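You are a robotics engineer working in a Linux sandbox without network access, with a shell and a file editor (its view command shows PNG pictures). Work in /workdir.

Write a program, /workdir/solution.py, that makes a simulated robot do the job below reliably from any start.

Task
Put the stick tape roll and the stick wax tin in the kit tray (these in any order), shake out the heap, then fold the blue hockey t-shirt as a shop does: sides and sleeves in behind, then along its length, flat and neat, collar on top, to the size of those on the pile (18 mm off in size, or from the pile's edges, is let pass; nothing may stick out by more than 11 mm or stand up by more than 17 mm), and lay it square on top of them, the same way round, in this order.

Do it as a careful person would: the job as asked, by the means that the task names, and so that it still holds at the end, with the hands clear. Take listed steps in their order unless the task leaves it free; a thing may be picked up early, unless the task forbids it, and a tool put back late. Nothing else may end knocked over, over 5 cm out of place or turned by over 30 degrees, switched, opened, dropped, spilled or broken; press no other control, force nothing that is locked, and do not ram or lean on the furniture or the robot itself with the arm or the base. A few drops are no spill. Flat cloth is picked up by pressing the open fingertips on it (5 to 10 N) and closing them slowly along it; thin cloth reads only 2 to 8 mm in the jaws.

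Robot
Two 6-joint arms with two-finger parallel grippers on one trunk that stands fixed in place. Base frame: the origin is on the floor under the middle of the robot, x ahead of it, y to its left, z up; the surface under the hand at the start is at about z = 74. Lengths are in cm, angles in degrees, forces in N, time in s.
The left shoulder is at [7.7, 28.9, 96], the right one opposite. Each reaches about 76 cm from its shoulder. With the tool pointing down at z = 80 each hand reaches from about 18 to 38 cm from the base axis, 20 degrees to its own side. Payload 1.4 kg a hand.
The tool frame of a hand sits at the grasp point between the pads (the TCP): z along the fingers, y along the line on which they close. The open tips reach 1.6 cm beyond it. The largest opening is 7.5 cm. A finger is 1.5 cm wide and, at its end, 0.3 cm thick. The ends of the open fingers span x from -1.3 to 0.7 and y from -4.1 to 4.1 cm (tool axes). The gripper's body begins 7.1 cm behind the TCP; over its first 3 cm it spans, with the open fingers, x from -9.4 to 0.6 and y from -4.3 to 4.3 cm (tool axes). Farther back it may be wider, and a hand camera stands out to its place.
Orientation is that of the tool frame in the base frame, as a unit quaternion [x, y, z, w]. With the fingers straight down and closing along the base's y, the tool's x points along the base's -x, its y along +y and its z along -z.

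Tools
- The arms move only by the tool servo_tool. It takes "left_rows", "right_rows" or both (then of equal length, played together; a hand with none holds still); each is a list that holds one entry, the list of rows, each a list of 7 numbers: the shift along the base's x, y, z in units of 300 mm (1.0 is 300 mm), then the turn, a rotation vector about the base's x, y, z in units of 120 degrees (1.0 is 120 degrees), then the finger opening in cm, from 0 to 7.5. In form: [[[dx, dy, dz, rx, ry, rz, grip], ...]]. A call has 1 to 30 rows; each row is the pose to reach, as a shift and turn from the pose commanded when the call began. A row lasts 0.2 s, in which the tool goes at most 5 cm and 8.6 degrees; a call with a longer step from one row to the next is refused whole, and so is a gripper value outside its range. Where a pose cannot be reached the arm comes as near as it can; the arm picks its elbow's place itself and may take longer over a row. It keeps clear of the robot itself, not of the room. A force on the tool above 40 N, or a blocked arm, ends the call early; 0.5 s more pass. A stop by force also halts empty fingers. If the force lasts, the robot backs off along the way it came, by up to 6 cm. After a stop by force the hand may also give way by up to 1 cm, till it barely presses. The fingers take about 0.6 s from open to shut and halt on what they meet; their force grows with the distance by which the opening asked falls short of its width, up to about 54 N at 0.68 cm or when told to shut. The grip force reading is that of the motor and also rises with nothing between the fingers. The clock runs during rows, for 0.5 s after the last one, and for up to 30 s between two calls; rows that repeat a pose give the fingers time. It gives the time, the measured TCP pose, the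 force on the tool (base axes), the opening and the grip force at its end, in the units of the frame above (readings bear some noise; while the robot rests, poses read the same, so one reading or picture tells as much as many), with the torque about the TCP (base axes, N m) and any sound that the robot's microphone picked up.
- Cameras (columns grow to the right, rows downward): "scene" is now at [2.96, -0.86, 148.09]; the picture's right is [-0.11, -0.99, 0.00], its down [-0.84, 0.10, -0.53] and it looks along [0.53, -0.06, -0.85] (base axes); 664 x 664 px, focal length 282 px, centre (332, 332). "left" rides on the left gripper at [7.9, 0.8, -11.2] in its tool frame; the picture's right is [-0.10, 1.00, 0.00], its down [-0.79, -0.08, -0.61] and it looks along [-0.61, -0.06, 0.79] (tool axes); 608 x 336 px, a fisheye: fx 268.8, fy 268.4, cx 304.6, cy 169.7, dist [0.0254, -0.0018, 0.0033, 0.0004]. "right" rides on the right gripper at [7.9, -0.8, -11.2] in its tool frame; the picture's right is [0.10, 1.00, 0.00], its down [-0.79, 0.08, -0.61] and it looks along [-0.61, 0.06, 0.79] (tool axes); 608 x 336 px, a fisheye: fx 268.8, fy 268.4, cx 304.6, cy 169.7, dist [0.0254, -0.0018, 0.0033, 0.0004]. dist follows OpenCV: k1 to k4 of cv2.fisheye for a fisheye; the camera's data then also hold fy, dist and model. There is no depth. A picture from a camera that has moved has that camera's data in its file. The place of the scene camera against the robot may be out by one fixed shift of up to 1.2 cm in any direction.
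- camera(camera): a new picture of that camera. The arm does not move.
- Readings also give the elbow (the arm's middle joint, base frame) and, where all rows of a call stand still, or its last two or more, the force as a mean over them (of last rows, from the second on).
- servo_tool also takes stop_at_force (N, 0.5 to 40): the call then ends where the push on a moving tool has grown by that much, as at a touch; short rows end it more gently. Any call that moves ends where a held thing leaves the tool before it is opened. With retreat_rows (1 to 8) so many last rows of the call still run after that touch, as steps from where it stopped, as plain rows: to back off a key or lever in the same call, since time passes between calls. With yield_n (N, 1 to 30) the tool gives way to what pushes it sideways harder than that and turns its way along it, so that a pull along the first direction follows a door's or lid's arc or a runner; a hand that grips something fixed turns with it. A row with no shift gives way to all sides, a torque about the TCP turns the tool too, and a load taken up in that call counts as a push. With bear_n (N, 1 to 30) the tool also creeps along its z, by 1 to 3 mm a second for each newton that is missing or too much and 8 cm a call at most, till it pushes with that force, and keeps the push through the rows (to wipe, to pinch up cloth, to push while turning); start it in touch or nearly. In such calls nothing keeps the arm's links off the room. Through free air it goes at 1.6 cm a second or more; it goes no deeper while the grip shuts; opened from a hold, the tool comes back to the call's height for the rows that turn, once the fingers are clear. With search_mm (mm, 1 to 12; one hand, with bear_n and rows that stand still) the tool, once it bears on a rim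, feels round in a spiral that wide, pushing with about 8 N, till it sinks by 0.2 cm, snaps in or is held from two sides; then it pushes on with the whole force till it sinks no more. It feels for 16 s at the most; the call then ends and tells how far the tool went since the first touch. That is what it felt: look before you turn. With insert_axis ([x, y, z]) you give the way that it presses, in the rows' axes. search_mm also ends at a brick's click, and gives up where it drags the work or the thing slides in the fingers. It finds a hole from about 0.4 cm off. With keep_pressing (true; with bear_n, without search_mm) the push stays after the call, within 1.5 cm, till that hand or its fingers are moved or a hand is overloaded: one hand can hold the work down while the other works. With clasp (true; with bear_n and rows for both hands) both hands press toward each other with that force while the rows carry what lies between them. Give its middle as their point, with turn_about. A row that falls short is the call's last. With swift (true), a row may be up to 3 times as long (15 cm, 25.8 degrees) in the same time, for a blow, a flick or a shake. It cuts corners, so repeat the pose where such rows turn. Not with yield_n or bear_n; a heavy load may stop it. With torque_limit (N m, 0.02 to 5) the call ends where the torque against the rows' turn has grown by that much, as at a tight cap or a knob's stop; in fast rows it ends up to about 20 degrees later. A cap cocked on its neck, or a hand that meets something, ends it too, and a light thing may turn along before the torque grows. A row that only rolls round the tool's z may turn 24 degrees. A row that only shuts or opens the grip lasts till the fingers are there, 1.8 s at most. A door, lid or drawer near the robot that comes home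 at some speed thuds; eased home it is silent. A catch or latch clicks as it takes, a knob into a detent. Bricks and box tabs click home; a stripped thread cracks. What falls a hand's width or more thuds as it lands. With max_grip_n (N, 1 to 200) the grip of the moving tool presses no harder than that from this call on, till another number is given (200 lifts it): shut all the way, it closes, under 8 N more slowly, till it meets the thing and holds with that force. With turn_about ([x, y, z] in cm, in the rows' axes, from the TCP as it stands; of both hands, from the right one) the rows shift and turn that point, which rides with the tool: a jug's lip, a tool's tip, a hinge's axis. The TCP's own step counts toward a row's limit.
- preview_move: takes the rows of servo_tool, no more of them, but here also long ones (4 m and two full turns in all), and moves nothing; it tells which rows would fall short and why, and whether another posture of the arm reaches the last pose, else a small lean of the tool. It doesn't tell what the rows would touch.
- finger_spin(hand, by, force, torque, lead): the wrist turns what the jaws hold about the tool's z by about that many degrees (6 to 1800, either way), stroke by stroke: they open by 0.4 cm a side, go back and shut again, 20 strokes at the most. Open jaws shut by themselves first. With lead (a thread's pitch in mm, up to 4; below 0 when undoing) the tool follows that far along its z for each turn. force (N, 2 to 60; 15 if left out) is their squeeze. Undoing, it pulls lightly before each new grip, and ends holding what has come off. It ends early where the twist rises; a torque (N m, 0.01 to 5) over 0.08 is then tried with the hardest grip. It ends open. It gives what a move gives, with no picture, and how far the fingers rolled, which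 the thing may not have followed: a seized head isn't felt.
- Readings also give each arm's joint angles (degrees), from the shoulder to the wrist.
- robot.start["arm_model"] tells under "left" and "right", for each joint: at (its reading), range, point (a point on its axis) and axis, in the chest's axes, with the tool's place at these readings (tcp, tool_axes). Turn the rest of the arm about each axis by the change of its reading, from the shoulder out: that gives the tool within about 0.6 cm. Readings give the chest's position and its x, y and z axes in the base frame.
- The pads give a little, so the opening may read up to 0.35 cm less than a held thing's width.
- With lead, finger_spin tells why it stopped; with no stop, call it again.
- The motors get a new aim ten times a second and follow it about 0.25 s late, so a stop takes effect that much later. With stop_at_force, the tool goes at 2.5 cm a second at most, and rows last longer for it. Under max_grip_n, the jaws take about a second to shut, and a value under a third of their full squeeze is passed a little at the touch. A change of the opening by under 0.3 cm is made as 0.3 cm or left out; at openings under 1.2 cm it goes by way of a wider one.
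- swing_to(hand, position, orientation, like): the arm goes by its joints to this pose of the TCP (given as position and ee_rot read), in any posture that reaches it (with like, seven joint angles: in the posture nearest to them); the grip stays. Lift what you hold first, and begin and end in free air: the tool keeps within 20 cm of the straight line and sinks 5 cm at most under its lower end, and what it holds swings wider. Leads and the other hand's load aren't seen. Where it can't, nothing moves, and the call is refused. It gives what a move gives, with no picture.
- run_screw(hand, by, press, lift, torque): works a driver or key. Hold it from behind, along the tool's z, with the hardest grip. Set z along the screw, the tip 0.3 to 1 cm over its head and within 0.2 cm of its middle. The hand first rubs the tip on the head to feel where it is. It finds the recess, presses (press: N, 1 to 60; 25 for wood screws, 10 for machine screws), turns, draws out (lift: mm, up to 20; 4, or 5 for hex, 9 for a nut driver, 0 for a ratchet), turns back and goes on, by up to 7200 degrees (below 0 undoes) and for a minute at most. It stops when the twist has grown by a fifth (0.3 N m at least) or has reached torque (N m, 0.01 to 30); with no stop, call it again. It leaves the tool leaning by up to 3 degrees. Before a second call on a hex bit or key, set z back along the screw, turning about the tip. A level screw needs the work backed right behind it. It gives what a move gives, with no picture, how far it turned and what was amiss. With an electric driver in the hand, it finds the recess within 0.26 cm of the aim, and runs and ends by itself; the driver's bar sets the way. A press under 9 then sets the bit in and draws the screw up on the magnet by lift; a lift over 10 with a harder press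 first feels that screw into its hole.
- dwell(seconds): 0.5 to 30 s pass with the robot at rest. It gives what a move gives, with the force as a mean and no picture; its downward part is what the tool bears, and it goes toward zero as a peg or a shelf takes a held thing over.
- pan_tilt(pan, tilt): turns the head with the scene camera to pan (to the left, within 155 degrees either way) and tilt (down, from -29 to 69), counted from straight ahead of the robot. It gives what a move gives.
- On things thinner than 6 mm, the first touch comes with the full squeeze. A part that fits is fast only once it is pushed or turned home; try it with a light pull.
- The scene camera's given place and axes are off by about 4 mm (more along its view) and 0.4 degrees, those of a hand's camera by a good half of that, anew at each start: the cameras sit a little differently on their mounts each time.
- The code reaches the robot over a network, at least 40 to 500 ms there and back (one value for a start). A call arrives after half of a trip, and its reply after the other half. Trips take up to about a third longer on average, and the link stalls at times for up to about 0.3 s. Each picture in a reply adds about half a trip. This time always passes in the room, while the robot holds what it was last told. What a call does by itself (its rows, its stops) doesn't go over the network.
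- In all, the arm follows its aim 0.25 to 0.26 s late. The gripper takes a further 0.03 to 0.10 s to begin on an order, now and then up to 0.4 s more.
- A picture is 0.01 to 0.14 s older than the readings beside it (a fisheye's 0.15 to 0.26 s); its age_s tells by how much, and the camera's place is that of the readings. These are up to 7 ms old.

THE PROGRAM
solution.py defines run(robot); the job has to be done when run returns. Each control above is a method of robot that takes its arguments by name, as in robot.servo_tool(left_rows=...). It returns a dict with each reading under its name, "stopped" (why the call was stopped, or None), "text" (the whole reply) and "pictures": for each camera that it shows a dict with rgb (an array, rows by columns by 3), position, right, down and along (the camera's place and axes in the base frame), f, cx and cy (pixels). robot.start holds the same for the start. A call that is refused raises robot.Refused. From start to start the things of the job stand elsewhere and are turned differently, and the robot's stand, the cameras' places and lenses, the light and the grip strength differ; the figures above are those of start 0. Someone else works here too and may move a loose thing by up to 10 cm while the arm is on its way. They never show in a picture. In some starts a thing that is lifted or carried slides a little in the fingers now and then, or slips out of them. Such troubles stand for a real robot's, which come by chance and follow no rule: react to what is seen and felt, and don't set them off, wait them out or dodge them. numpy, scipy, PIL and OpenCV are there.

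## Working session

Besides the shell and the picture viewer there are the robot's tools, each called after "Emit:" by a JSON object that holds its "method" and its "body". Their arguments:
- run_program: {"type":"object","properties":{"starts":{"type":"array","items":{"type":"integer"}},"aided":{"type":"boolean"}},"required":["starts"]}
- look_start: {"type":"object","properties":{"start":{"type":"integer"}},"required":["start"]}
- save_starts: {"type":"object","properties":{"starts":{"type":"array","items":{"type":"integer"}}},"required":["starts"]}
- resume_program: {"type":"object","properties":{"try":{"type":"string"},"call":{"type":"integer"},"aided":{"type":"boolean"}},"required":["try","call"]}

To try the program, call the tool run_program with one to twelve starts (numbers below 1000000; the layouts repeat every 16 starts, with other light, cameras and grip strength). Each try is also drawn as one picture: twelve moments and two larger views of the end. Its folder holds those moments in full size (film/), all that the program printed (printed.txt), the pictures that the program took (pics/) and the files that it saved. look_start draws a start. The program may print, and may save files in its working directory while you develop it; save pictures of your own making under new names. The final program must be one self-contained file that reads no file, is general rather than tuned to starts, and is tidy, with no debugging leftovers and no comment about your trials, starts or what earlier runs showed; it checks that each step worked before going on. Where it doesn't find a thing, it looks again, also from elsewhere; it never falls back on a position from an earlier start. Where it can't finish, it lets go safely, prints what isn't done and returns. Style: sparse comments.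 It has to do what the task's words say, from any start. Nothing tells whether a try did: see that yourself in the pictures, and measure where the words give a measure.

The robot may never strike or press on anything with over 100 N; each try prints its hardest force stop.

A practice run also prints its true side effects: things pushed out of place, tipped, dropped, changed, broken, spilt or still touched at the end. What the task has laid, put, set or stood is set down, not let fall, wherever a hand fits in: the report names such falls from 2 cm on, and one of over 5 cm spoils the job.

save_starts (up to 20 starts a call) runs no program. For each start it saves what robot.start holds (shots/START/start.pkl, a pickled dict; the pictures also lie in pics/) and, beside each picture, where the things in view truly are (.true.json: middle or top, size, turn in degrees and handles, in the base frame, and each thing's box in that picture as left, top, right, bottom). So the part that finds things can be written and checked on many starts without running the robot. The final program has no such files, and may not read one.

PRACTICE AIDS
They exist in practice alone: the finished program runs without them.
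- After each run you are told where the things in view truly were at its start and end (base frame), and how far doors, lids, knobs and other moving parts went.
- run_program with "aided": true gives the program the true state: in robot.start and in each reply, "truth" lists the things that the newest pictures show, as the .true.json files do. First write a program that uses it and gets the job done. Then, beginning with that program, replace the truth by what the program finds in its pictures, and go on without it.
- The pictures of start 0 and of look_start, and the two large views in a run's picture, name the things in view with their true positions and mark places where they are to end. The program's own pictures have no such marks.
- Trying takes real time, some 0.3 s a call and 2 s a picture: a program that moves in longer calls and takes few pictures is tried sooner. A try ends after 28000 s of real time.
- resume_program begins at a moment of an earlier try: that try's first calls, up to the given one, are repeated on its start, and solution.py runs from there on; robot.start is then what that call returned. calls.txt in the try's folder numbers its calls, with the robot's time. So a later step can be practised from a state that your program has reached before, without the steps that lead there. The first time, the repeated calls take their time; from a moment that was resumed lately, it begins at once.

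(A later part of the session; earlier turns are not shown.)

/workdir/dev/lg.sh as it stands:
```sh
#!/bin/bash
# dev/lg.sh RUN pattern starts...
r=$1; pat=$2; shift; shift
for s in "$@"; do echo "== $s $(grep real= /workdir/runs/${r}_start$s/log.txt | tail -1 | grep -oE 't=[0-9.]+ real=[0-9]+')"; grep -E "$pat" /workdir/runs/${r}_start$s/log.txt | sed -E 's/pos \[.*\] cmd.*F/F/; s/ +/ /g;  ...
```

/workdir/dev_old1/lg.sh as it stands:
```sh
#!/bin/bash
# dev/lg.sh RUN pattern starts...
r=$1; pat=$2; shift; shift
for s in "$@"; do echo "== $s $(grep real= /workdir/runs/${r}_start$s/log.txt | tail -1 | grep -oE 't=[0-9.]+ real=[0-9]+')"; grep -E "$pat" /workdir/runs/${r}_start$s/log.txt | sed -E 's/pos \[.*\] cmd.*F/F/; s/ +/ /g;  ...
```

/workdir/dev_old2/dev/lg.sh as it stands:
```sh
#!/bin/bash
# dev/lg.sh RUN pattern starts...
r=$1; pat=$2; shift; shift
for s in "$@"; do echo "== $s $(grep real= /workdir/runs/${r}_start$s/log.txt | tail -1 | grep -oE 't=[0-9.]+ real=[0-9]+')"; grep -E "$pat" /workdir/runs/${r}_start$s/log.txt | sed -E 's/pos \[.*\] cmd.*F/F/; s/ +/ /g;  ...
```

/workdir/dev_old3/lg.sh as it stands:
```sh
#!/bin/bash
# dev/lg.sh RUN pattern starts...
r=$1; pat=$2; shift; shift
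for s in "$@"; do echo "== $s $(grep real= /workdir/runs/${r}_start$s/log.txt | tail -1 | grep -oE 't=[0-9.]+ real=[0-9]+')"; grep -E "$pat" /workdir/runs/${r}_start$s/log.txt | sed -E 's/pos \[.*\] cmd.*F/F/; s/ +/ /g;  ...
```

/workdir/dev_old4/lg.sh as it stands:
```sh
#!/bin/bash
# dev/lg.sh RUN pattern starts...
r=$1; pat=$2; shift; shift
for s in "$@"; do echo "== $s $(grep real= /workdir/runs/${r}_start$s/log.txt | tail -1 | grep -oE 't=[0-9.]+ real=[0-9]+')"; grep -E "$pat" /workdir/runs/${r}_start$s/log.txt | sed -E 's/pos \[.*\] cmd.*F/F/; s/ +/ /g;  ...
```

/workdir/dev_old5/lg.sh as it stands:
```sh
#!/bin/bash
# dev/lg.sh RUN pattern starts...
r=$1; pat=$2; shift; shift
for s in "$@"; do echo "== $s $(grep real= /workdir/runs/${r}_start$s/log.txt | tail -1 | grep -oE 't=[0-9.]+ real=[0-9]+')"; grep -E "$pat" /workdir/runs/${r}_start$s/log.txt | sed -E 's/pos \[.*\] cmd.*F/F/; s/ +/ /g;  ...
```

Emit:
{"method": "run_program", "body": {"starts": [0,5,6,8,13,10,7,9,11,2,1,15], "aided": true}}

```text
start 0: the program ran to its end; ended at 466 s after 212 calls; force stops 0; side effects: none; picture: runs/024_start0/film.png
truly, at the start (base frame, cm): stick tape roll middle [41.2, 23.4, 75.2], turned -72.0 degrees; tray top [59.9, 3.8, 74.4], turned -76.0 degrees; stick wax tin middle [41.3, -0.2, 75.2], turned 177.0 degrees; blue hockey t-shirt middle [45.1, -17.3, 77.2], its own corners (two of the hem, then the upper outer ends) [[42.8, -23.3, 74.1], [45.5, -16.2, 74.1], [55.3, -11.0, 74.1], [50.6, -23.6, 74.1]], the middle of its top edge [56.7, -14.8, 74.3], 18% lying open; kit tray middle [59.9, 3.8, 75.7], turned -76.0 degrees
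truly, at the end (base frame, cm): stick tape roll middle [56.9, 3.3, 75.6], turned -44.0 degrees; tray top [60.5, 4.5, 74.4], turned -72.0 degrees; stick wax tin middle [63.7, 4.9, 75.6], turned -121.0 degrees; blue hockey t-shirt middle [43.6, 9.5, 75.5], its own corners (two of the hem, then the upper outer ends) [[37.8, 33.0, 74.2], [38.6, 15.1, 74.2], [46.2, -14.6, 74.6], [37.4, 4.1, 74.1]], the middle of its top edge [43.4, -7.6, 77.4], 34% lying open; folded red t-shirt middle [48.9, -53.5, 77.1], turned -95.0 degrees; folded grey t-shirt middle [48.6, -53.6, 75.0], turned -97.0 degrees

start 5: the program ran to its end; ended at 481 s after 235 calls; force stops 0; side effects: none; picture: runs/024_start5/film.png
truly, at the start (base frame, cm): stick tape roll middle [50.2, 4.6, 75.2], turned -80.0 degrees; tray top [68.7, 3.3, 74.4], turned -120.0 degrees; stick wax tin middle [43.4, -5.6, 75.2], turned -56.0 degrees; blue hockey t-shirt middle [45.8, -26.0, 77.0], its own corners (two of the hem, then the upper outer ends) [[38.2, -23.5, 74.2], [44.6, -28.8, 74.5], [44.1, -34.5, 74.1], [40.8, -16.8, 74.1]], the middle of its top edge [55.5, -29.0, 74.9], 18% lying open
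truly, at the end (base frame, cm): stick tape roll middle [65.1, 6.8, 75.6], turned -73.0 degrees; tray top [69.1, 5.4, 74.4], turned -116.0 degrees; stick wax tin middle [70.1, 2.8, 75.6], turned -35.0 degrees; blue hockey t-shirt middle [41.0, 9.7, 75.6], its own corners (two of the hem, then the upper outer ends) [[45.2, -7.7, 74.2], [41.4, 10.1, 74.1], [42.8, 32.8, 75.0], [47.4, -11.4, 74.6]], the middle of its top edge [36.5, 11.0, 76.3], 29% lying open; folded red t-shirt middle [56.8, -70.2, 77.1], turned -91.0 degrees; folded grey t-shirt middle [56.5, -70.0, 75.0], turned -94.0 degrees

start 6: the program ran to its end; ended at 421 s after 248 calls; force stops 0; side effects: none; picture: runs/024_start6/film.png
truly, at the start (base frame, cm): stick tape roll middle [49.2, 11.0, 75.2], turned -88.0 degrees; tray top [64.3, 14.0, 74.4], turned -81.0 degrees; stick wax tin middle [37.7, -5.5, 75.2], turned -18.0 degrees; blue hockey t-shirt middle [46.7, -19.1, 77.2], its own corners (two of the hem, then the upper outer ends) [[44.2, -13.2, 74.1], [47.1, -20.2, 74.1], [43.6, -30.7, 74.1], [38.3, -18.3, 74.1]], the middle of its top edge [39.9, -28.9, 74.3], 18% lying open
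truly, at the end (base frame, cm): stick tape roll middle [67.2, 13.4, 75.6], turned -57.0 degrees; tray top [64.4, 14.0, 74.4], turned -81.0 degrees; stick wax tin middle [64.0, 4.8, 75.2], turned -101.0 degrees; blue hockey t-shirt middle [39.9, 8.5, 75.4], its own corners (two of the hem, then the upper outer ends) [[49.7, 9.4, 74.2], [40.3, 37.0, 74.6], [32.5, 1.2, 74.5], [41.9, -15.5, 74.7]], the middle of its top edge [36.3, -1.3, 74.5], 38% lying open; folded red t-shirt middle [53.0, -64.3, 77.1], turned -85.0 degrees; folded grey t-shirt middle [53.0, -63.7, 75.0], turned -88.0 degrees
Trying again: an arm did not get there

start 8: the program ran to its end; ended at 449 s after 233 calls; force stops 0; side effects: none; picture: runs/024_start8/film.png
truly, at the start (base frame, cm): stick tape roll middle [44.0, 14.1, 75.2], turned -113.0 degrees; tray top [62.2, 12.6, 74.4], turned -129.0 degrees; stick wax tin middle [42.2, 5.3, 75.2], turned 72.0 degrees; blue hockey t-shirt middle [46.0, -17.9, 77.2], its own corners (two of the hem, then the upper outer ends) [[47.3, -24.1, 74.1], [45.8, -16.8, 74.1], [51.1, -7.0, 74.1], [54.0, -20.2, 74.1]], the middle of its top edge [54.4, -9.5, 74.3], 18% lying open
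truly, at the end (base frame, cm): stick tape roll middle [64.6, 11.0, 75.6], turned -109.0 degrees; tray top [62.8, 13.1, 74.4], turned -129.0 degrees; stick wax tin middle [59.5, 15.7, 75.6], turned 90.0 degrees; blue hockey t-shirt middle [41.5, 6.8, 75.4], its own corners (two of the hem, then the upper outer ends) [[35.8, 35.9, 74.7], [38.3, 14.0, 74.1], [52.1, -12.0, 74.1], [31.4, 2.7, 75.0]], the middle of its top edge [38.6, -10.9, 75.7], 35% lying open; folded red t-shirt middle [62.0, -57.5, 77.1], turned -111.0 degrees; folded grey t-shirt middle [61.9, -57.0, 75.0], turned -113.0 degrees

start 13: the program ran to its end; ended at 419 s after 242 calls; force stops 0; side effects: none; picture: runs/024_start13/film.png
truly, at the start (base frame, cm): stick tape roll middle [35.9, 17.8, 75.2], turned -77.0 degrees; tray top [66.7, 11.4, 74.4], turned -62.0 degrees; stick wax tin middle [40.8, 4.1, 75.2], turned -14.0 degrees; blue hockey t-shirt middle [46.7, -17.9, 77.2], its own corners (two of the hem, then the upper outer ends) [[50.3, -23.2, 74.1], [46.1, -17.0, 74.1], [47.4, -5.9, 74.1], [55.0, -17.0, 74.1]], the middle of its top edge [51.4, -7.0, 74.3], 18% lying open; kit tray middle [66.7, 11.4, 75.7], turned -62.0 degrees
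truly, at the end (base frame, cm): stick tape roll middle [65.2, 12.1, 75.6], turned -106.0 degrees; tray top [67.0, 13.2, 74.4], turned -58.0 degrees; stick wax tin middle [70.9, 15.4, 75.6], turned -23.0 degrees; blue hockey t-shirt middle [42.0, 10.1, 75.3], its own corners (two of the hem, then the upper outer ends) [[36.9, 36.7, 74.2], [34.9, 10.1, 74.6], [37.1, -9.0, 74.1], [36.7, 4.7, 74.1]], the middle of its top edge [47.7, -7.5, 75.9], 36% lying open; folded red t-shirt middle [57.1, -64.2, 77.1], turned -111.0 degrees; folded grey t-shirt middle [57.0, -63.6, 75.0], turned -114.0 degrees

start 10: the program ran to its end; ended at 441 s after 226 calls; force stops 0; side effects: none; picture: runs/024_start10/film.png
truly, at the start (base frame, cm): stick tape roll middle [42.3, 22.6, 75.2], turned -60.0 degrees; tray top [49.9, 2.0, 74.4], turned -95.0 degrees; stick wax tin middle [31.0, -3.3, 75.2], turned 149.0 degrees; blue hockey t-shirt middle [42.0, -20.6, 77.0], its own corners (two of the hem, then the upper outer ends) [[49.8, -18.4, 74.2], [41.5, -17.7, 74.5], [38.6, -12.7, 74.1], [51.4, -25.4, 74.1]], the middle of its top edge [32.4, -23.6, 74.9], 17% lying open; kit tray middle [49.9, 2.0, 75.7], turned -95.0 degrees
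truly, at the end (base frame, cm): stick tape roll middle [52.4, 0.0, 75.6], turned -80.0 degrees; tray top [50.0, 1.1, 74.4], turned -91.0 degrees; stick wax tin middle [44.4, -0.6, 75.6], turned 171.0 degrees; blue hockey t-shirt middle [36.3, 6.8, 75.7], its own corners (two of the hem, then the upper outer ends) [[35.5, 35.4, 77.0], [40.4, 11.7, 74.1], [40.4, -8.4, 74.1], [34.4, 1.3, 74.5]], the middle of its top edge [33.2, -12.0, 74.2], 30% lying open; folded red t-shirt middle [43.6, -71.1, 77.1], turned -114.0 degrees; folded grey t-shirt middle [43.5, -70.3, 75.0], turned -116.0 degrees

start 7: the program ran to its end; ended at 427 s after 261 calls; force stops 0; side effects: none; picture: runs/024_start7/film.png
truly, at the start (base frame, cm): stick tape roll middle [38.3, 30.4, 75.2], turned -95.0 degrees; tray top [56.7, 25.1, 74.4], turned -120.0 degrees; stick wax tin middle [33.3, 20.3, 75.2], turned -127.0 degrees; blue hockey t-shirt middle [51.5, -13.6, 74.2], its own corners (two of the hem, then the upper outer ends) [[24.7, -30.6, 74.2], [26.5, 5.8, 74.2], [65.5, 13.1, 74.3], [62.8, -41.7, 74.3]], the middle of its top edge [73.9, -14.7, 74.2], 100% lying open; kit tray middle [56.7, 25.1, 75.7], turned -120.0 degrees
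truly, at the end (base frame, cm): stick tape roll middle [59.0, 25.4, 75.6], turned -100.0 degrees; tray top [56.6, 26.1, 74.4], turned -117.0 degrees; stick wax tin middle [52.8, 28.2, 75.6], turned -109.0 degrees; blue hockey t-shirt middle [34.9, 11.1, 75.2], its own corners (two of the hem, then the upper outer ends) [[41.8, -12.4, 74.2], [29.4, 6.6, 74.8], [34.6, 34.9, 75.5], [33.3, -12.2, 74.8]], the middle of its top edge [42.3, 13.4, 75.1], 39% lying open; folded red t-shirt middle [58.1, -62.1, 77.1], turned -109.0 degrees; folded grey t-shirt middle [58.0, -61.6, 75.0], turned -111.0 degrees; kit tray middle [56.6, 26.1, 75.7], turned -117.0 degrees

start 9: the program ran to its end; ended at 419 s after 248 calls; force stops 0; side effects: none; picture: runs/024_start9/film.png
truly, at the start (base frame, cm): stick tape roll middle [30.9, 19.3, 75.2], turned -74.0 degrees; tray top [59.4, 25.3, 74.4], turned -113.0 degrees; stick wax tin middle [38.6, 11.0, 75.2], turned -91.0 degrees; blue hockey t-shirt middle [51.8, -17.5, 74.2], its own corners (two of the hem, then the upper outer ends) [[24.6, -33.9, 74.2], [27.1, 2.5, 74.3], [66.3, 9.0, 74.3], [62.6, -45.7, 74.3]], the middle of its top edge [74.1, -19.0, 74.2], 100% lying open; kit tray middle [59.4, 25.3, 75.7], turned -113.0 degrees
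truly, at the end (base frame, cm): stick tape roll middle [62.7, 26.2, 75.6], turned -53.0 degrees; tray top [59.6, 26.6, 74.4], turned -110.0 degrees; stick wax tin middle [57.1, 28.3, 75.6], turned -62.0 degrees; blue hockey t-shirt middle [34.7, -2.0, 74.5], its own corners (two of the hem, then the upper outer ends) [[24.4, -30.4, 75.0], [42.4, -8.1, 75.2], [26.7, 25.9, 75.2], [57.6, -12.6, 74.3]], the middle of its top edge [45.9, 13.1, 74.2], 65% lying open; folded red t-shirt middle [53.3, -64.3, 77.1], turned -91.0 degrees; folded grey t-shirt middle [53.0, -64.1, 75.0], turned -94.0 degrees

start 11: the program ran to its end; ended at 432 s after 256 calls; force stops 0; side effects: none; picture: runs/024_start11/film.png
truly, at the start (base frame, cm): stick tape roll middle [37.1, 20.5, 75.2], turned 50.0 degrees; tray top [56.3, 17.5, 74.4], turned -108.0 degrees; stick wax tin middle [30.3, 7.7, 75.2], turned 60.0 degrees; blue hockey t-shirt middle [51.1, -21.8, 74.2], its own corners (two of the hem, then the upper outer ends) [[24.6, -39.3, 74.2], [25.7, -2.8, 74.3], [64.6, 5.2, 74.3], [62.9, -49.7, 74.3]], the middle of its top edge [73.5, -22.5, 74.2], 100% lying open
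truly, at the end (base frame, cm): stick tape roll middle [58.7, 17.5, 75.6], turned 54.0 degrees; tray top [56.7, 18.6, 74.4], turned -107.0 degrees; stick wax tin middle [53.1, 20.2, 75.6], turned 88.0 degrees; blue hockey t-shirt middle [51.3, -8.1, 74.7], its own corners (two of the hem, then the upper outer ends) [[24.7, -15.8, 74.6], [32.5, 8.9, 74.9], [67.5, 14.6, 74.8], [55.3, -33.3, 75.0]], the middle of its top edge [60.0, -7.5, 74.2], 69% lying open; folded red t-shirt middle [40.8, -61.0, 77.1], turned -90.0 degrees; folded grey t-shirt middle [40.5, -60.8, 75.0], turned -93.0 degrees
Trying again: the cloth has slipped from the fingers

start 2: the program ran to its end; ended at 402 s after 235 calls; force stops 0; side effects: none; picture: runs/024_start2/film.png
truly, at the start (base frame, cm): stick tape roll middle [30.1, 26.8, 75.2], turned -71.0 degrees; tray top [46.3, 19.0, 74.4], turned -109.0 degrees; stick wax tin middle [28.3, 17.9, 75.2], turned 87.0 degrees; blue hockey t-shirt middle [48.8, -18.3, 74.2], its own corners (two of the hem, then the upper outer ends) [[22.8, -36.6, 74.2], [22.8, -0.1, 74.2], [61.4, 9.1, 74.3], [61.5, -45.7, 74.3]], the middle of its top edge [71.2, -18.3, 74.2], 100% lying open; kit tray middle [46.3, 19.0, 75.7], turned -109.0 degrees
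truly, at the end (base frame, cm): stick tape roll middle [49.5, 21.0, 75.6], turned -77.0 degrees; tray top [46.5, 21.2, 74.4], turned -105.0 degrees; stick wax tin middle [43.3, 22.0, 75.6], turned 102.0 degrees; blue hockey t-shirt middle [70.6, -0.1, 74.8], its own corners (two of the hem, then the upper outer ends) [[49.5, -18.2, 74.2], [53.2, 12.4, 75.1], [72.9, 23.6, 74.1], [76.5, -25.3, 75.4]], the middle of its top edge [83.8, 0.9, 74.2], 63% lying open; folded red t-shirt middle [44.4, -66.2, 77.1], turned -73.0 degrees; folded grey t-shirt middle [44.3, -65.3, 75.0], turned -75.0 degrees; kit tray middle [46.5, 21.2, 75.7], turned -105.0 degrees

start 1: the program ran to its end; ended at 345 s after 204 calls; force stops 0; side effects: none; picture: runs/024_start1/film.png
truly, at the start (base frame, cm): stick tape roll middle [41.0, 16.4, 75.2], turned -103.0 degrees; tray top [61.0, 10.6, 74.4], turned -61.0 degrees; stick wax tin middle [39.8, 4.1, 75.2], turned -100.0 degrees; blue hockey t-shirt middle [52.4, -29.2, 74.2], its own corners (two of the hem, then the upper outer ends) [[26.3, -47.3, 74.2], [26.5, -10.8, 74.3], [65.2, -1.9, 74.3], [64.9, -56.7, 74.3]], the middle of its top edge [74.8, -29.4, 74.2], 100% lying open
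truly, at the end (base frame, cm): stick tape roll middle [65.1, 34.4, 75.6], turned -124.0 degrees; tray top [62.5, 33.9, 74.4], turned -86.0 degrees; stick wax tin middle [57.7, 33.6, 75.6], turned -110.0 degrees; blue hockey t-shirt middle [44.8, -74.3, 79.2], its own corners (two of the hem, then the upper outer ends) [[52.4, -63.8, 79.2], [54.9, -69.2, 79.5], [47.9, -71.2, 79.0], [48.7, -72.2, 78.7]], the middle of its top edge [56.4, -72.4, 79.4], 29% lying open; folded red t-shirt middle [45.4, -72.9, 77.1], turned -63.0 degrees; folded grey t-shirt middle [45.1, -72.6, 75.0], turned -66.0 degrees

start 15: the program ran to its end; ended at 339 s after 214 calls; force stops 0; side effects: none; picture: runs/024_start15/film.png
truly, at the start (base frame, cm): stick tape roll middle [26.6, -3.1, 75.2], turned -73.0 degrees; tray top [44.8, 10.5, 74.4], turned -86.0 degrees; stick wax tin middle [40.5, -6.0, 75.2], turned -55.0 degrees; blue hockey t-shirt middle [45.6, -33.6, 74.2], its own corners (two of the hem, then the upper outer ends) [[19.0, -50.8, 74.2], [20.3, -14.4, 74.3], [59.3, -6.6, 74.3], [57.3, -61.4, 74.3]], the middle of its top edge [68.0, -34.4, 74.2], 100% lying open; kit tray middle [44.8, 10.5, 75.7], turned -86.0 degrees
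truly, at the end (base frame, cm): stick tape roll middle [59.5, 35.6, 75.6], turned -1.0 degrees; tray top [61.9, 36.2, 74.4], turned -85.0 degrees; stick wax tin middle [66.5, 35.8, 75.6], turned -23.0 degrees; blue hockey t-shirt middle [37.6, -82.2, 79.4], its own corners (two of the hem, then the upper outer ends) [[49.4, -77.8, 80.7], [47.2, -91.1, 77.3], [39.7, -81.9, 78.6], [35.5, -80.2, 79.3]], the middle of its top edge [47.6, -80.8, 79.8], 28% lying open; folded red t-shirt middle [38.1, -81.1, 77.1], turned -78.0 degrees; folded grey t-shirt middle [38.1, -80.1, 75.0], turned -80.0 degrees
Trying again: an arm did not get there
```

```bash
cd /workdir; W=190 dev/lg.sh 024 'Error|TROUBLE|MISS|FIT|DONE|File|LAID|TAUT|ACROSS|CHOICE|CHANGE|YOKE|ZED|MARK|TIME|  !' 0 5 6 8 13 10 | sed -E 's/\[\(\[.*hands/hands/' | cut -c1-130
```

```text
== 0 t=457.9 real=4568
FIT 0 [40.9 6.8] -77.0 10.25
MARK shake_out 66
 ! stopped in row 9 (left hand): the force on the tool changed by as much as was asked; the commanded pose now lies on the row's l
TAUT 44.67 True 0.29 0.34
ACROSS misfit 1.58 print 0.0 held [ 42.4 18.8 11.9 -19.2] hands [31.4 18.9] [ 31.8 -24.7]
CHOICE ('right', array([55.8, -5.3]), False)
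CHANGE right shift 0 [55.8 -5.3] [ 48.5 2.2 56. -4.5 36.8 -26. 29. 19.2 30.5 -24.2 32.5 20.8 44.2 -19.2]
 ! stopped in row 8 (right hand): the force on the tool changed by as much as was asked; the commanded pose now lies on the row's 
TAUT 39.06 True 0.28 0.28
ACROSS misfit 2.36 print 0.0 held [ 35.5 24.7 26.9 -18.2] hands [31.9 16. ] [ 31.8 -21.8]
CHOICE ('right', array([ 54.7, -30.1]), False)
CHANGE right shift 0 [ 54.7 -30.1] [ 28.8 -18.2 33. 17.5 30. 15.2 47.5 -19.5 51.8 11. 57.2 -13.5]
 ! stopped in row 12 (left hand): the force on the tool changed by as much as was asked; the commanded pose now lies on the row's 
TAUT 48.85 True 0.26 0.19
ACROSS misfit 2.34 print 0.0 held [ 0. 16.8 47.2 -10.8] hands [31.7 20.7] [ 30.9 -26.7]
CHOICE ('right', array([ 37.5, -31.4]), False)
CHANGE right shift 0 [ 37.5 -31.4] [ 52.8 -3.2 44.2 2.8 29.5 -22.8 36.2 -21.8 35.8 21. 28.5 20.8]
 ! stopped in row 9 (right hand): the force on the tool changed by as much as was asked; the commanded pose now lies on the row's 
TAUT 48.15 True 0.26 0.23
ACROSS misfit 3.48 print 0.0 held [ 0. 11.3 49.2 -6.3] hands [31. 20.8] [ 31.1 -26.1]
CHOICE None
CHANGE right shift 0 [ 46.8 -12.5] [ 45.5 0. 37.8 16.5 46.5 -11.8 34.5 21.2]
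TAUT 57.93 False 0.34 0.25
TIME UP
== 5 t=472.9 real=4497
 ! stopped in row 4 (left hand): the force on the tool changed by as much as was asked; the commanded pose now lies on the row's l
FIT 0 [ 41.4 -51.9] 79.0 10.14
MARK shake_out 66
 ! stopped in row 8 (left hand): the force on the tool changed by as much as was asked; the commanded pose now lies on the row's l
TAUT 43.33 True 0.35 0.36
ACROSS misfit 1.31 print 0.0 held [ 40.6 24.1 39.6 -25.4] hands [31.4 20.4] [ 32.3 -22.1]
CHOICE ('left', array([64. , 17.9]), False)
CHANGE left shift 0 [64. 17.9] [ 30.5 -22.8 33.2 19.8 63. 15.8 29.2 15.2 30. -2.2 31. -16.2]
 ! stopped in row 9 (left hand): the force on the tool changed by as much as was asked; the commanded pose now lies on the row's l
TAUT 52.26 True 0.26 0.36
ACROSS misfit 1.39 print 30.38 held [ 2.5 19.2 43.8 -17.5] hands [31.9 24.8] [ 32.1 -26.1]
CHOICE ('right', array([54.5, 5.5]), False)
CHANGE right shift 0 [54.5 5.5] [ 33.2 27.5 35.5 25. 54.5 6. 35.2 -20.8 44.2 -14.8 46.2 10. ]
 ! stopped in row 9 (left hand): the force on the tool changed by as much as was asked; the commanded pose now lies on the row's l
TAUT 38.74 True 0.24 0.24
ACROSS misfit 2.37 print 0.0 held [ 45.1 11.5 19.9 -19.2] hands [32. 18.3] [ 31.7 -19. ]
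CHOICE ('right', array([ 44.1, -31.2]), False)
CHANGE right shift 0 [ 44.1 -31.2] [ 35. 18.2 45.2 -20.8 56.2 -17.8 54.8 13.2 30.2 18.2 62.5 -12. ]
 ! stopped in row 10 (left hand): the force on the tool changed by as much as was asked; the commanded pose now lies on the row's 
TAUT 48.31 True 0.24 0.18
ACROSS misfit 1.0 print 0.0 held [-1. 7.8 48.3 8.6] hands [31.8 23. ] [ 31.1 -24.1]
CHOICE ('left', array([51.4, 22.2]), False)
CHANGE left shift 0 [51.4 22.2] [ 33.2 -25.8 48.5 20. 56. -7.8 36.8 20. 29.2 15.2 43.2 -25. ]
TAUT 58.5 False 0.16 0.18
ACROSS misfit 1.89 print 0.0 held [ -0.5 16.2 47.2 -11.8] hands [32.3 27.1] [ 31.6 -28.8]
CHOICE ('right', array([ 46.9, -27.2]), False)
CHANGE right shift 0 [ 46.9 -27.2] [ 35. 28.2 57.8 13. 48.2 -23.8 47.8 -14.5]
TAUT 59.87 False 0.16 0.3
ACROSS misfit 0.75 print 0.0 held [ 0. 17.2 39.5 -23.3] hands [31.8 28.3] [ 31.5 -29.4]
CHOICE ('left', array([60.4, 7.9]), True)
CHANGE left shift 0 [60.4 7.9] [ 59.8 8.5 54. -15.5 47.2 -24. 49.5 9.8]
 ! stopped in row 9 (left hand): the force on the tool changed by as much as was asked; the commanded pose now lies on the row's l
TAUT 53.26 True 0.26 0.3
TIME UP
== 6 t=415.2 real=4468
 ! stopped in row 10 (left hand): the held thing left the tool; the commanded pose is now the measured one []
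TROUBLE an arm did not get there
FIT 0 [ 22.5 -19.8] 0.0 9.54
MARK shake_out 87
 ! stopped in row 10 (left hand): the force on the tool changed by as much as was asked; the commanded pose now lies on the row's 
TAUT 53.31 True 0.29 0.36
ACROSS misfit 1.38 print 0.0 held [ 1. 18.2 45.9 -13. ] hands [29.6 25.5] [ 29.6 -27. ]
CHOICE ('right', array([ 36.5, -31.4]), False)
CHANGE right shift 0 [ 36.5 -31.4] [ 30. 26. 50.2 6. 49.8 0.2 27.8 -25.5 33.8 26. 36.8 -25.2]
 ! stopped in row 9 (left hand): the force on the tool changed by as much as was asked; the commanded pose now lies on the row's l
TAUT 54.59 True 0.29 0.26
ACROSS misfit 1.1 print 0.0 held [ 0. 17.2 45.9 -13.5] hands [29.5 26. ] [ 29.7 -27.4]
CHOICE ('right', array([ 38.8, -29.5]), False)
CHANGE right shift 0 [ 38.8 -29.5] [ 29.8 26.5 52. 7.5 53. 3. 33.8 26.5 40.2 -25.8 29.2 -26.8]
TAUT 59.0 False 0.29 0.31
ACROSS misfit 0.67 print 45.81 held [ 0.5 17.8 42. -24.3] hands [29.6 28.4] [ 30.4 -29. ]
CHOICE ('right', array([57.7, 10.7]), False)
CHANGE right shift 6 [56.6 6.5] [ 28.5 23. 55.2 8.2 33.2 22.2 45. 10.2 49. -15.8]
 ! stopped in row 10 (left hand): the force on the tool changed by as much as was asked; the commanded pose now lies on the row's 
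TAUT 39.87 True 0.26 0.24
ACROSS misfit 1.59 print 0.0 held [ 44.3 15.1 24.9 -18.2] hands [29.8 18.7] [ 30. -20.2]
CHOICE ('right', array([ 48.6, -32.5]), False)
CHANGE right shift 0 [ 48.6 -32.5] [ 30.2 19.2 63.2 4.5 45.2 17.5 55.5 -19.5 30. 13.5 44.5 -22.2]
 ! stopped in row 10 (left hand): the force on the tool changed by as much as was asked; the commanded pose now lies on the row's 
TAUT 49.33 True 0.29 0.19
ACROSS misfit 1.97 print 0.0 held [-2. 4.8 49.5 4.8] hands [29.4 23.8] [ 29.7 -25.2]
CHOICE ('left', array([48.4, 21.2]), False)
CHANGE left shift 0 [48.4 21.2] [ 34.2 19. 45. 18. 31. -27.2 54.5 -9.8 27.2 -3. ]
 ! stopped in row 11 (right hand): the force on the tool changed by as much as was asked; the commanded pose now lies on the row's
TAUT 54.74 True 0.22 0.19
TIME UP
== 8 t=442.2 real=4431
FIT 0 [ 22. -16.4] 0.0 9.69
MARK shake_out 47
FIT 0 [ 22. -16.4] 0.0 9.69
MARK shake_out 63
TAUT 57.79 False 0.37 0.34
ACROSS misfit 0.82 print 59.31 held [ 2.5 19.2 39.6 -24.9] hands [28.7 26. ] [ 29.2 -28.9]
CHOICE ('right', array([58.2, 10.7]), False)
CHANGE right shift 6 [57.2 6.5] [31.8 21. 56.2 6.8 45.8 8.5]
 ! stopped in row 9 (left hand): the force on the tool changed by as much as was asked; the commanded pose now lies on the row's l
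TAUT 39.01 True 0.37 0.24
ACROSS misfit 1.77 print 0.0 held [ 11. 19.2 19.4 -18.2] hands [29.4 17.8] [ 29.9 -20.3]
CHOICE ('right', array([ 43.3, -33.5]), False)
CHANGE right shift 0 [ 43.3 -33.5] [ 48.8 21.2 28.2 18.2 63. 1.2 54.5 -20.2 55.8 16. ]
 ! stopped in row 10 (left hand): the force on the tool changed by as much as was asked; the commanded pose now lies on the row's 
TAUT 53.96 True 0.37 0.2
ACROSS misfit 2.13 print 0.0 held [ 0.5 15.8 47.9 -9.4] hands [28.9 25.3] [ 28.4 -27.8]
CHOICE ('right', array([ 41.6, -27.5]), False)
CHANGE right shift 0 [ 41.6 -27.5] [ 28. 26.8 52. 11.5 32.2 26.8 43.8 -13. 44. -21.2]
TAUT 59.3 False 0.37 0.27
ACROSS misfit 1.24 print 32.0 held [ 5. 20.7 38.4 -26.7] hands [29.3 27.6] [ 28.8 -29.5]
CHOICE ('right', array([51.4, 14. ]), False)
CHANGE right shift 2 [51.1 12.6] [ 28. 27.2 32. 27.2 50.2 15.2 48.2 -8.5 42. -18.2]
 ! stopped in row 14 (left hand): the force on the tool changed by as much as was asked; the commanded pose now lies on the row's 
TAUT 39.74 True 0.27 0.2
ACROSS misfit 1.95 print 0.0 held [ 41.3 22.8 23.4 -17.2] hands [29.9 18.1] [ 29.2 -21.2]
CHOICE ('right', array([ 46.5, -34.2]), False)
CHANGE right shift 0 [ 46.5 -34.2] [ 29.2 19. 38. 15. 26.8 11. 59. 5.8 54.2 -16.2 43.5 -19.8]
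 ! stopped in row 11 (left hand): the force on the tool changed by as much as was asked; the commanded pose now lies on the row's 
TAUT 50.0 True 0.27 0.17
ACROSS misfit 1.68 print 0.0 held [-1.5 0.8 46.5 5.8] hands [28.6 22.9] [ 29.5 -25.4]
CHOICE ('right', array([ 56.6, -17. ]), False)
CHANGE right shift 0 [ 56.6 -17. ] [ 27.8 23.5 31.2 23.8 56.5 -17.2 41.8 19. 28.2 -23. 27.2 16.8 51.8 -8. ]
TAUT 59.32 False 0.31 0.27
TIME UP
== 13 t=413.4 real=4663
FIT 0 [ 22. -17.5] 0.0 9.61
MARK shake_out 66
 ! stopped in row 13 (right hand): the force on the tool changed by as much as was asked; the commanded pose now lies on the row's
TAUT 52.19 True 0.24 0.19
ACROSS misfit 2.82 print 0.0 held [ 45.4 14.8 1. -14.2] hands [28.9 23. ] [ 30. -27.5]
CHOICE None
CHANGE right shift 0 [ 48.5 -10. ] [49. -9.5 30.2 24.2 34.2 24. 43. -2.2 37.2 17.2]
TAUT 58.89 False 0.36 0.22
ACROSS misfit 0.88 print 66.75 held [ 1. 13.8 40.4 -26.7] hands [28.4 26. ] [ 29.3 -30.4]
CHOICE ('right', array([59.1, 11.1]), False)
CHANGE right shift 8 [57.7 5.5] [ 29.2 19. 32.2 18.5 54.5 7. 45.2 7.8 42.8 -25.5 50.5 -16.8]
 ! stopped in row 9 (left hand): the force on the tool changed by as much as was asked; the commanded pose now lies on the row's l
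TAUT 36.56 True 0.36 0.27
ACROSS misfit 1.04 print 0.0 held [ 13.5 17.7 18.9 -18.2] hands [29. 15.2] [ 29.2 -20.8]
CHOICE ('right', array([ 43.8, -32.9]), False)
CHANGE right shift 0 [ 43.8 -32.9] [ 31.5 16.5 49. 19.8 61.5 -2. 56. 14.5 42.8 -21.8 55.8 -16.2]
 ! stopped in row 10 (left hand): the force on the tool changed by as much as was asked; the commanded pose now lies on the row's 
TAUT 46.34 True 0.36 0.26
ACROSS misfit 0.89 print 0.0 held [-0.5 14.8 49.7 2.9] hands [28.4 20.1] [ 29.5 -24.8]
CHOICE ('right', array([ 58. , -24.6]), False)
CHANGE right shift 0 [ 58. -24.6] [ 31.2 20.8 58.2 -21.8 55. -12.2 57. 14.5 29. 1.5 33.8 -26. ]
TAUT 58.87 False 0.36 0.24
ACROSS misfit 1.57 print 34.44 held [ 6. 20.2 39.9 -25.7] hands [27.9 26.3] [ 28.5 -30.1]
CHOICE ('right', array([50.5, 14.3]), False)
CHANGE right shift 2 [50.1 12.9] [ 31.5 26. 48.5 16. 46.8 -8.2 40. -17.5]
 ! stopped in row 13 (left hand): the force on the tool changed by as much as was asked; the commanded pose now lies on the row's 
TAUT 36.96 True 0.34 0.27
TIME UP
== 10 t=435.1 real=4506
FIT 0 [ 17.6 -22.6] 1.0 10.17
MARK shake_out 52
 ! stopped in row 4 (left hand): the force on the tool changed by as much as was asked; the commanded pose now lies on the row's l
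FIT 0 [ 17.7 -23. ] 1.25 10.21
MARK shake_out 68
TAUT 58.05 False 0.25 0.31
ACROSS misfit 0.72 print 62.94 held [ 2.5 17.7 40.6 -25.4] hands [26.4 23.9] [ 27.1 -29.5]
CHOICE ('right', array([56.5, 9.7]), False)
CHANGE right shift 4 [55.8 6.9] [ 28. 22.5 54.5 7.8 44.2 9.5 49.8 -16. 43.5 -24. 24.8 -21.8]
 ! stopped in row 9 (left hand): the force on the tool changed by as much as was asked; the commanded pose now lies on the row's l
TAUT 39.56 True 0.25 0.22
ACROSS misfit 0.74 print 0.0 held [ 7.5 17.7 15.9 -18.2] hands [27.3 15.4] [ 27.2 -21. ]
CHOICE ('right', array([ 40.1, -36.4]), False)
CHANGE right shift 0 [ 40.1 -36.4] [ 43.8 20. 53.5 16.5 27.8 17.2 22.8 -18. 40.8 -24.2 52. -21.8 56.8 -16.5]
 ! stopped in row 10 (right hand): the force on the tool changed by as much as was asked; the commanded pose now lies on the row's
TAUT 50.14 True 0.22 0.19
ACROSS misfit 0.78 print 0.0 held [-0.5 13.3 49.5 5.3] hands [26.5 20.7] [ 27. -26.5]
CHOICE ('right', array([ 57. , -22.8]), False)
CHANGE right shift 0 [ 57. -22.8] [ 26.8 22.5 58. -21. 53.8 -11.2 34. -28. 27.2 -26. 52.8 14.8 53.5 11.8]
TAUT 60.0 False 0.22 0.31
ACROSS misfit 0.64 print 42.06 held [ 4. 19.7 38.9 -27. ] hands [26. 26.] [ 26.4 -30.6]
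CHOICE ('right', array([51.4, 12.5]), False)
CHANGE right shift 2 [51. 11.1] [ 29. 26.5 25. -29.8 25.5 26. 50.2 12. 47.8 -11.8 40.2 13. 41.5 -20.2]
 ! stopped in row 11 (right hand): the force on the tool changed by as much as was asked; the commanded pose now lies on the row's
TAUT 40.33 True 0.22 0.22
ACROSS misfit 1.81 print 0.0 held [ 41.3 22.8 26.9 -18.2] hands [27.1 15.7] [ 26. -21.9]
CHOICE ('right', array([ 47.5, -34.4]), False)
CHANGE right shift 0 [ 47.5 -34.4] [ 43.8 18.2 29. 17. 58.5 1.2 22.5 -18.8 26.8 14.2 51.2 -21.8 40.8 -24. ]
 ! stopped in row 10 (left hand): the force on the tool changed by as much as was asked; the commanded pose now lies on the row's 
TAUT 49.84 True 0.22 0.19
TIME UP
```

```bash
cd /workdir; W=150 dev/lg.sh 024 'Error|TROUBLE|MISS|FIT|DONE|File|LAID|TAUT|YOKE|ZED|MARK|TIME|  !|PTS (zed|laid|look|mid)' 7 9 11 2
```

```text
== 7 t=421.2 real=4422
 PTS look t=54 hR(24.7,-30.6,74.2) hL(26.5,5.8,74.2) sL(65.5,13.1,74.3) sR(62.8,-41.7,74.3) nk(73.9,-14.7,74.2) top 74.7
FIT 0 [ 26.8 -11.5] -2.5 0.21
MARK lay_again 47
 PTS look t=76 hR(24.7,-30.6,74.2) hL(26.5,5.8,74.2) sL(65.5,13.1,74.3) sR(62.8,-41.7,74.3) nk(73.9,-14.7,74.2) top 74.7
FIT 0 [ 26.8 -11.5] -2.5 0.21
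MARK lay_again 66
 ! stopped in row 9 (right hand): the force on the tool changed by as much as was asked; the commanded pose now lies on the row's line, as far along a
TAUT 54.4 True 0.21 0.24
YOKE (14, 13, 9.0, 3.0) print 0.0
 PTS zed t=122 hR(28.1,-18.7,74.2) hL(30.3,16.3,74.6) sL(38.7,25.1,74.1) sR(36.6,-27.7,74.5) nk(46.6,-1.8,75.3) top 76.6
ZED [50.1 -0.9] -4.0 misfit 0.53
 PTS laid t=146 hR(52.1,-22.2,74.2) hL(49.9,13.1,74.6) sL(58.3,22.9,74.1) sR(60.9,-29.7,74.5) nk(67.3,-3.3,75.8) top 77.5
 PTS look t=153 hR(52.1,-22.0,74.2) hL(49.9,13.1,74.6) sL(58.3,22.9,74.1) sR(60.9,-29.7,74.6) nk(67.7,-3.0,75.3) top 76.7
FIT 0 [42.2 14. ] -37.0 8.12
MARK shake_out 114
 ! stopped in row 9 (right hand): the force on the tool changed by as much as was asked; the commanded pose now lies on the row's line, as far along a
TAUT 49.62 True 0.3 0.24
 ! stopped in row 9 (right hand): the force on the tool changed by as much as was asked; the commanded pose now lies on the row's line, as far along a
TAUT 52.86 True 0.3 0.27
 ! stopped in row 9 (right hand): the force on the tool changed by as much as was asked; the commanded pose now lies on the row's line, as far along a
TAUT 51.67 True 0.3 0.27
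YOKE (12, 9, 12.0, 7.0) print 0.0
 PTS zed t=314 hR(25.7,-14.1,74.2) hL(32.6,19.9,74.4) sL(39.6,22.9,74.2) sR(40.3,-28.0,75.7) nk(49.2,-1.9,76.0) top 78.0
ZED [51.7 -0.9] -1.5 misfit 0.25
 PTS laid t=334 hR(26.0,-14.2,74.2) hL(32.3,20.0,74.3) sL(57.4,19.0,74.1) sR(58.4,-26.3,74.6) nk(68.1,-2.7,76.5) top 78.7
 PTS look t=341 hR(26.0,-14.2,74.2) hL(32.3,20.0,74.3) sL(57.4,19.0,74.1) sR(58.4,-26.4,74.6) nk(68.6,-2.6,74.2) top 77.2
FIT 0 [22. 2.9] -4.0 1.43
MARK lay_again 212
 ! stopped in row 9 (right hand): the force on the tool changed by as much as was asked; the commanded pose now lies on the row's line, as far along a
TAUT 50.86 True 0.33 0.3
TIME UP
== 9 t=414.1 real=4306
 PTS look t=51 hR(24.6,-33.9,74.2) hL(27.1,2.5,74.3) sL(66.3,9.0,74.3) sR(62.6,-45.7,74.3) nk(74.1,-19.0,74.2) top 74.7
FIT 0 [ 26. -15.] -3.75 0.21
MARK lay_again 47
 PTS look t=69 hR(24.6,-33.9,74.2) hL(27.1,2.5,74.3) sL(66.3,9.0,74.3) sR(62.6,-45.7,74.3) nk(74.1,-19.0,74.2) top 74.7
FIT 0 [ 25.9 -15.1] -3.75 0.21
MARK lay_again 63
MISS0 t=83.2 real=214 left tip [62.6 8.3 74.1] cmd [62.6 8.3 74.1] F [-6.5, 3.1, 5.7] w 0.0 gf 39.4 
 ! stopped in row 10 (right hand): the force on the tool changed by as much as was asked; the commanded pose now lies on the row's line, as far along 
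TAUT 53.18 True 0.22 0.22
YOKE (13, 11, 14.0, 6.0) print 0.0
 PTS zed t=128 hR(26.0,-18.4,74.2) hL(29.0,17.6,74.3) sL(39.1,23.8,74.1) sR(39.8,-28.7,74.2) nk(48.7,-2.1,74.6) top 76.8
ZED [48.9 -1.7] -3.5 misfit 0.34
 PTS laid t=156 hR(44.3,-15.5,74.2) hL(52.5,19.8,74.3) sL(63.0,23.5,74.1) sR(63.9,-25.6,74.2) nk(69.3,-1.8,76.4) top 78.6
 PTS look t=162 hR(44.3,-15.5,74.2) hL(52.4,19.8,74.2) sL(62.8,23.9,74.1) sR(63.9,-25.7,74.2) nk(70.5,-1.6,74.2) top 77.4
FIT 0 [ 78.9 -17.5] 139.5 6.98
MARK shake_out 123
 ! stopped in row 10 (right hand): the force on the tool changed by as much as was asked; the commanded pose now lies on the row's line, as far along 
TAUT 54.1 True 0.44 0.41
 ! stopped in row 8 (left hand): the force on the tool changed by as much as was asked; the commanded pose now lies on the row's line, as far along as
TAUT 40.39 True 0.31 0.27
 ! stopped in row 9 (right hand): the force on the tool changed by as much as was asked; the commanded pose now lies on the row's line, as far along a
TAUT 48.79 True 0.2 0.26
TAUT 57.53 False 0.26 0.31
TIME UP
== 11 t=425.5 real=4236
 PTS look t=59 hR(24.6,-39.3,74.2) hL(25.7,-2.8,74.3) sL(64.6,5.2,74.3) sR(62.9,-49.7,74.3) nk(73.5,-22.5,74.2) top 74.7
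FIT 0 [ 25.3 -21.1] -2.0 0.24
MARK lay_again 47
 PTS look t=82 hR(24.6,-39.3,74.2) hL(25.7,-2.8,74.3) sL(64.6,5.2,74.3) sR(62.9,-49.7,74.3) nk(73.5,-22.5,74.2) top 74.7
FIT 0 [ 25.3 -21.2] -1.75 0.24
MARK lay_again 63
MISS0 t=98.5 real=249 left tip [60. 4.7 74.1] cmd [60. 4.7 74.1] F [-6.2, 3.4, 6.0] w 0.0 gf 43.3 
MISS5 t=108.2 real=358 left tip [60.5 3.8 74.1] cmd [60.5 3.9 74.1] F [-6.8, 3.1, 8.9] w 0.0 gf 43.2 
MISS0 t=136.8 real=798 right tip [ 60.7 -46.7 74.2] cmd [ 60.7 -46.7 74.2] F [-4.9, 1.3, 8.4] w 0.05 gf 55.6 
MISS5 t=149.1 real=1030 right tip [ 62.2 -45.6 74.1] cmd [ 62.2 -45.5 74.1] F [-6.2, 0.5, 8.2] w 0.14 gf 55.4 
 ! stopped in row 8 (left hand): the force on the tool changed by as much as was asked; the commanded pose now lies on the row's line, as far along as
TAUT 49.94 True 0.27 0.41
YOKE (14, 13, 9.0, 3.0) print 0.0
 PTS zed t=193 hR(27.0,-21.2,74.2) hL(28.1,14.3,74.5) sL(36.6,21.4,74.1) sR(39.8,-29.1,74.8) nk(45.9,-4.1,75.9) top 76.9
ZED [47.3 -4.1] -1.0 misfit 0.44
 PTS laid t=215 hR(54.0,-20.9,74.2) hL(50.2,14.6,74.5) sL(56.4,22.3,74.1) sR(65.4,-28.1,74.3) nk(68.4,-1.4,77.6) top 78.6
 PTS look t=222 hR(54.0,-20.9,74.2) hL(50.3,14.6,74.5) sL(56.5,22.3,74.1) sR(65.5,-28.2,74.3) nk(69.7,-1.4,75.6) top 77.1
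FIT 0 [40.5 11.4] -31.25 8.31
MARK shake_out 153
TAUT 57.67 False 0.31 0.52
 ! stopped in row 10 (left hand): the force on the tool changed by as much as was asked; the commanded pose now lies on the row's line, as far along a
TAUT 52.58 True 0.29 0.29
YOKE (6, 0, 'hem', 14) print 0.0
 PTS zed t=364 hR(38.8,-20.0,74.3) hL(41.0,14.7,74.6) sL(74.2,22.2,74.1) sR(73.5,-29.9,75.5) nk(71.4,-3.0,74.2) top 77.0
MISS0 t=372.7 real=3894 left tip [43.1 13.2 74.1] cmd [43. 13.2 74.1] F [2.4, -1.5, 8.6] w 0.0 gf 42.6 
TROUBLE the cloth has slipped from the fingers
TIME UP
== 2 t=396.2 real=4282
 PTS look t=57 hR(22.8,-36.6,74.2) hL(22.8,-0.1,74.2) sL(61.4,9.1,74.3) sR(61.5,-45.7,74.3) nk(71.2,-18.3,74.2) top 74.7
FIT 0 [ 22.6 -17.7] 0.0 0.24
MARK lay_again 52
 PTS look t=77 hR(22.8,-36.6,74.2) hL(22.8,-0.1,74.2) sL(61.4,9.1,74.3) sR(61.5,-45.7,74.3) nk(71.2,-18.3,74.2) top 74.7
FIT 0 [ 22.6 -17.6] 0.0 0.24
MARK lay_again 68
TAUT 56.82 False 0.23 0.33
 ! stopped in row 9 (right hand): the force on the tool changed by as much as was asked; the commanded pose now lies on the row's line, as far along a
TAUT 54.46 True 0.23 0.3
TAUT 60.35 False 0.23 0.17
 ! stopped in row 10 (right hand): the force on the tool changed by as much as was asked; the commanded pose now lies on the row's line, as far along 
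TAUT 55.39 True 0.25 0.28
YOKE (13, 11, 'hem', 12) print 0.0
 PTS zed t=197 hR(46.3,-18.4,74.2) hL(47.3,16.5,74.4) sL(65.9,25.1,75.5) sR(65.2,-26.0,75.9) nk(72.0,1.0,75.6) top 78.1
 PTS mid t=218 hR(33.8,-15.7,86.3) hL(33.0,12.7,84.3) sL(50.7,23.0,74.4) sR(48.5,-27.5,75.7) nk(53.5,0.0,75.5) top 86.5
 PTS laid t=220 hR(20.6,-15.3,77.6) hL(20.2,13.1,76.3) sL(42.4,22.4,74.5) sR(37.8,-27.3,76.0) nk(43.7,-0.2,75.5) top 78.3
 PTS look t=226 hR(19.1,-16.2,74.9) hL(19.7,14.5,74.2) sL(42.4,22.4,74.5) sR(37.8,-27.3,76.0) nk(43.7,-0.2,75.5) top 78.3
FIT 0 [32.2 23.7] -91.0 5.44
MARK shake_out 152
 ! stopped in row 12 (left hand): the force on the tool changed by as much as was asked; the commanded pose now lies on the row's line, as far along a
TAUT 53.87 True 0.45 0.35
 ! stopped in row 8 (left hand): the force on the tool changed by as much as was asked; the commanded pose now lies on the row's line, as far along as
TAUT 48.01 True 0.45 0.38
TIME UP
```

```bash
cd /workdir; F=""; for s in 7 9 11 2; do for z in runs/024_start$s/tags/*zed_scene.png; do t=$(basename $z | cut -c1-4); y=$(ls runs/024_start$s/tags/*_yoke_scene.png | awk -v t=$t -F/ '{n=substr($NF,1,4); if (n<=t) l=$0} END{print l}'); k=$(ls runs/024_start$s/tags/*_look_scene.png | awk -v t=$t -F/ '{n=substr($NF,1,4); if (n>t && !l) l=$0} END{print l}'); F="$F $y $z ${k:-$z}"; done; done; RES=0.27 BOX="(15,85,-36,33)" python3 dev/show.py 6 $F; W=130 dev/lg.sh 024 '^closed|ZED' 7 9 11 | grep -A2 ZED
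```

```text
ZED [50.1 -0.9] -4.0 misfit 0.53
closed t=133.4 real=973 left tip [47.8 6.1 74.5] cmd [47.8 6. 74.5] F [2.7, -0.3, 8.0] w 0.21 gf 56.8 
closed t=142.3 real=1159 right tip [46.8 -8.7 74.5] cmd [46.8 -8.6 74.5] F [3.7, 2.1, 9.3] w 0.15 gf 57.4 
--
ZED [51.7 -0.9] -1.5 misfit 0.25
closed t=321.8 real=3554 left tip [48.1 9.2 74.4] cmd [48.1 9.2 74.4] F [1.4, -0.8, 9.6] w 0.21 gf 57.4 
closed t=330.3 real=3662 right tip [ 47.6 -12.3 74.5] cmd [ 47.6 -12.2 74.5] F [-3.8, -0.5, 7.4] w 0.15 gf 55.8 
--
ZED [48.9 -1.7] -3.5 misfit 0.34
closed t=135.6 real=982 left tip [46.4 11.4 74.5] cmd [46.4 11.3 74.5] F [1.0, -0.7, 8.5] w 0.26 gf 50.2 
closed t=151.8 real=1283 right tip [ 44.9 -15. 74.8] cmd [ 44.8 -14.9 75.5] F [0.5, 1.1, 1.2] w 0.31 gf 23.4 
--
ZED [47.3 -4.1] -1.0 misfit 0.44
closed t=201.5 real=1810 left tip [45.9 5. 74.5] cmd [45.9 4.9 74.5] F [1.5, -0.9, 7.1] w 0.2 gf 49.6 
closed t=211.2 real=1975 right tip [ 46.1 -11.3 74.4] cmd [ 46.1 -11.2 74.4] F [0.5, 0.6, 4.8] w 0.18 gf 56.2 
```

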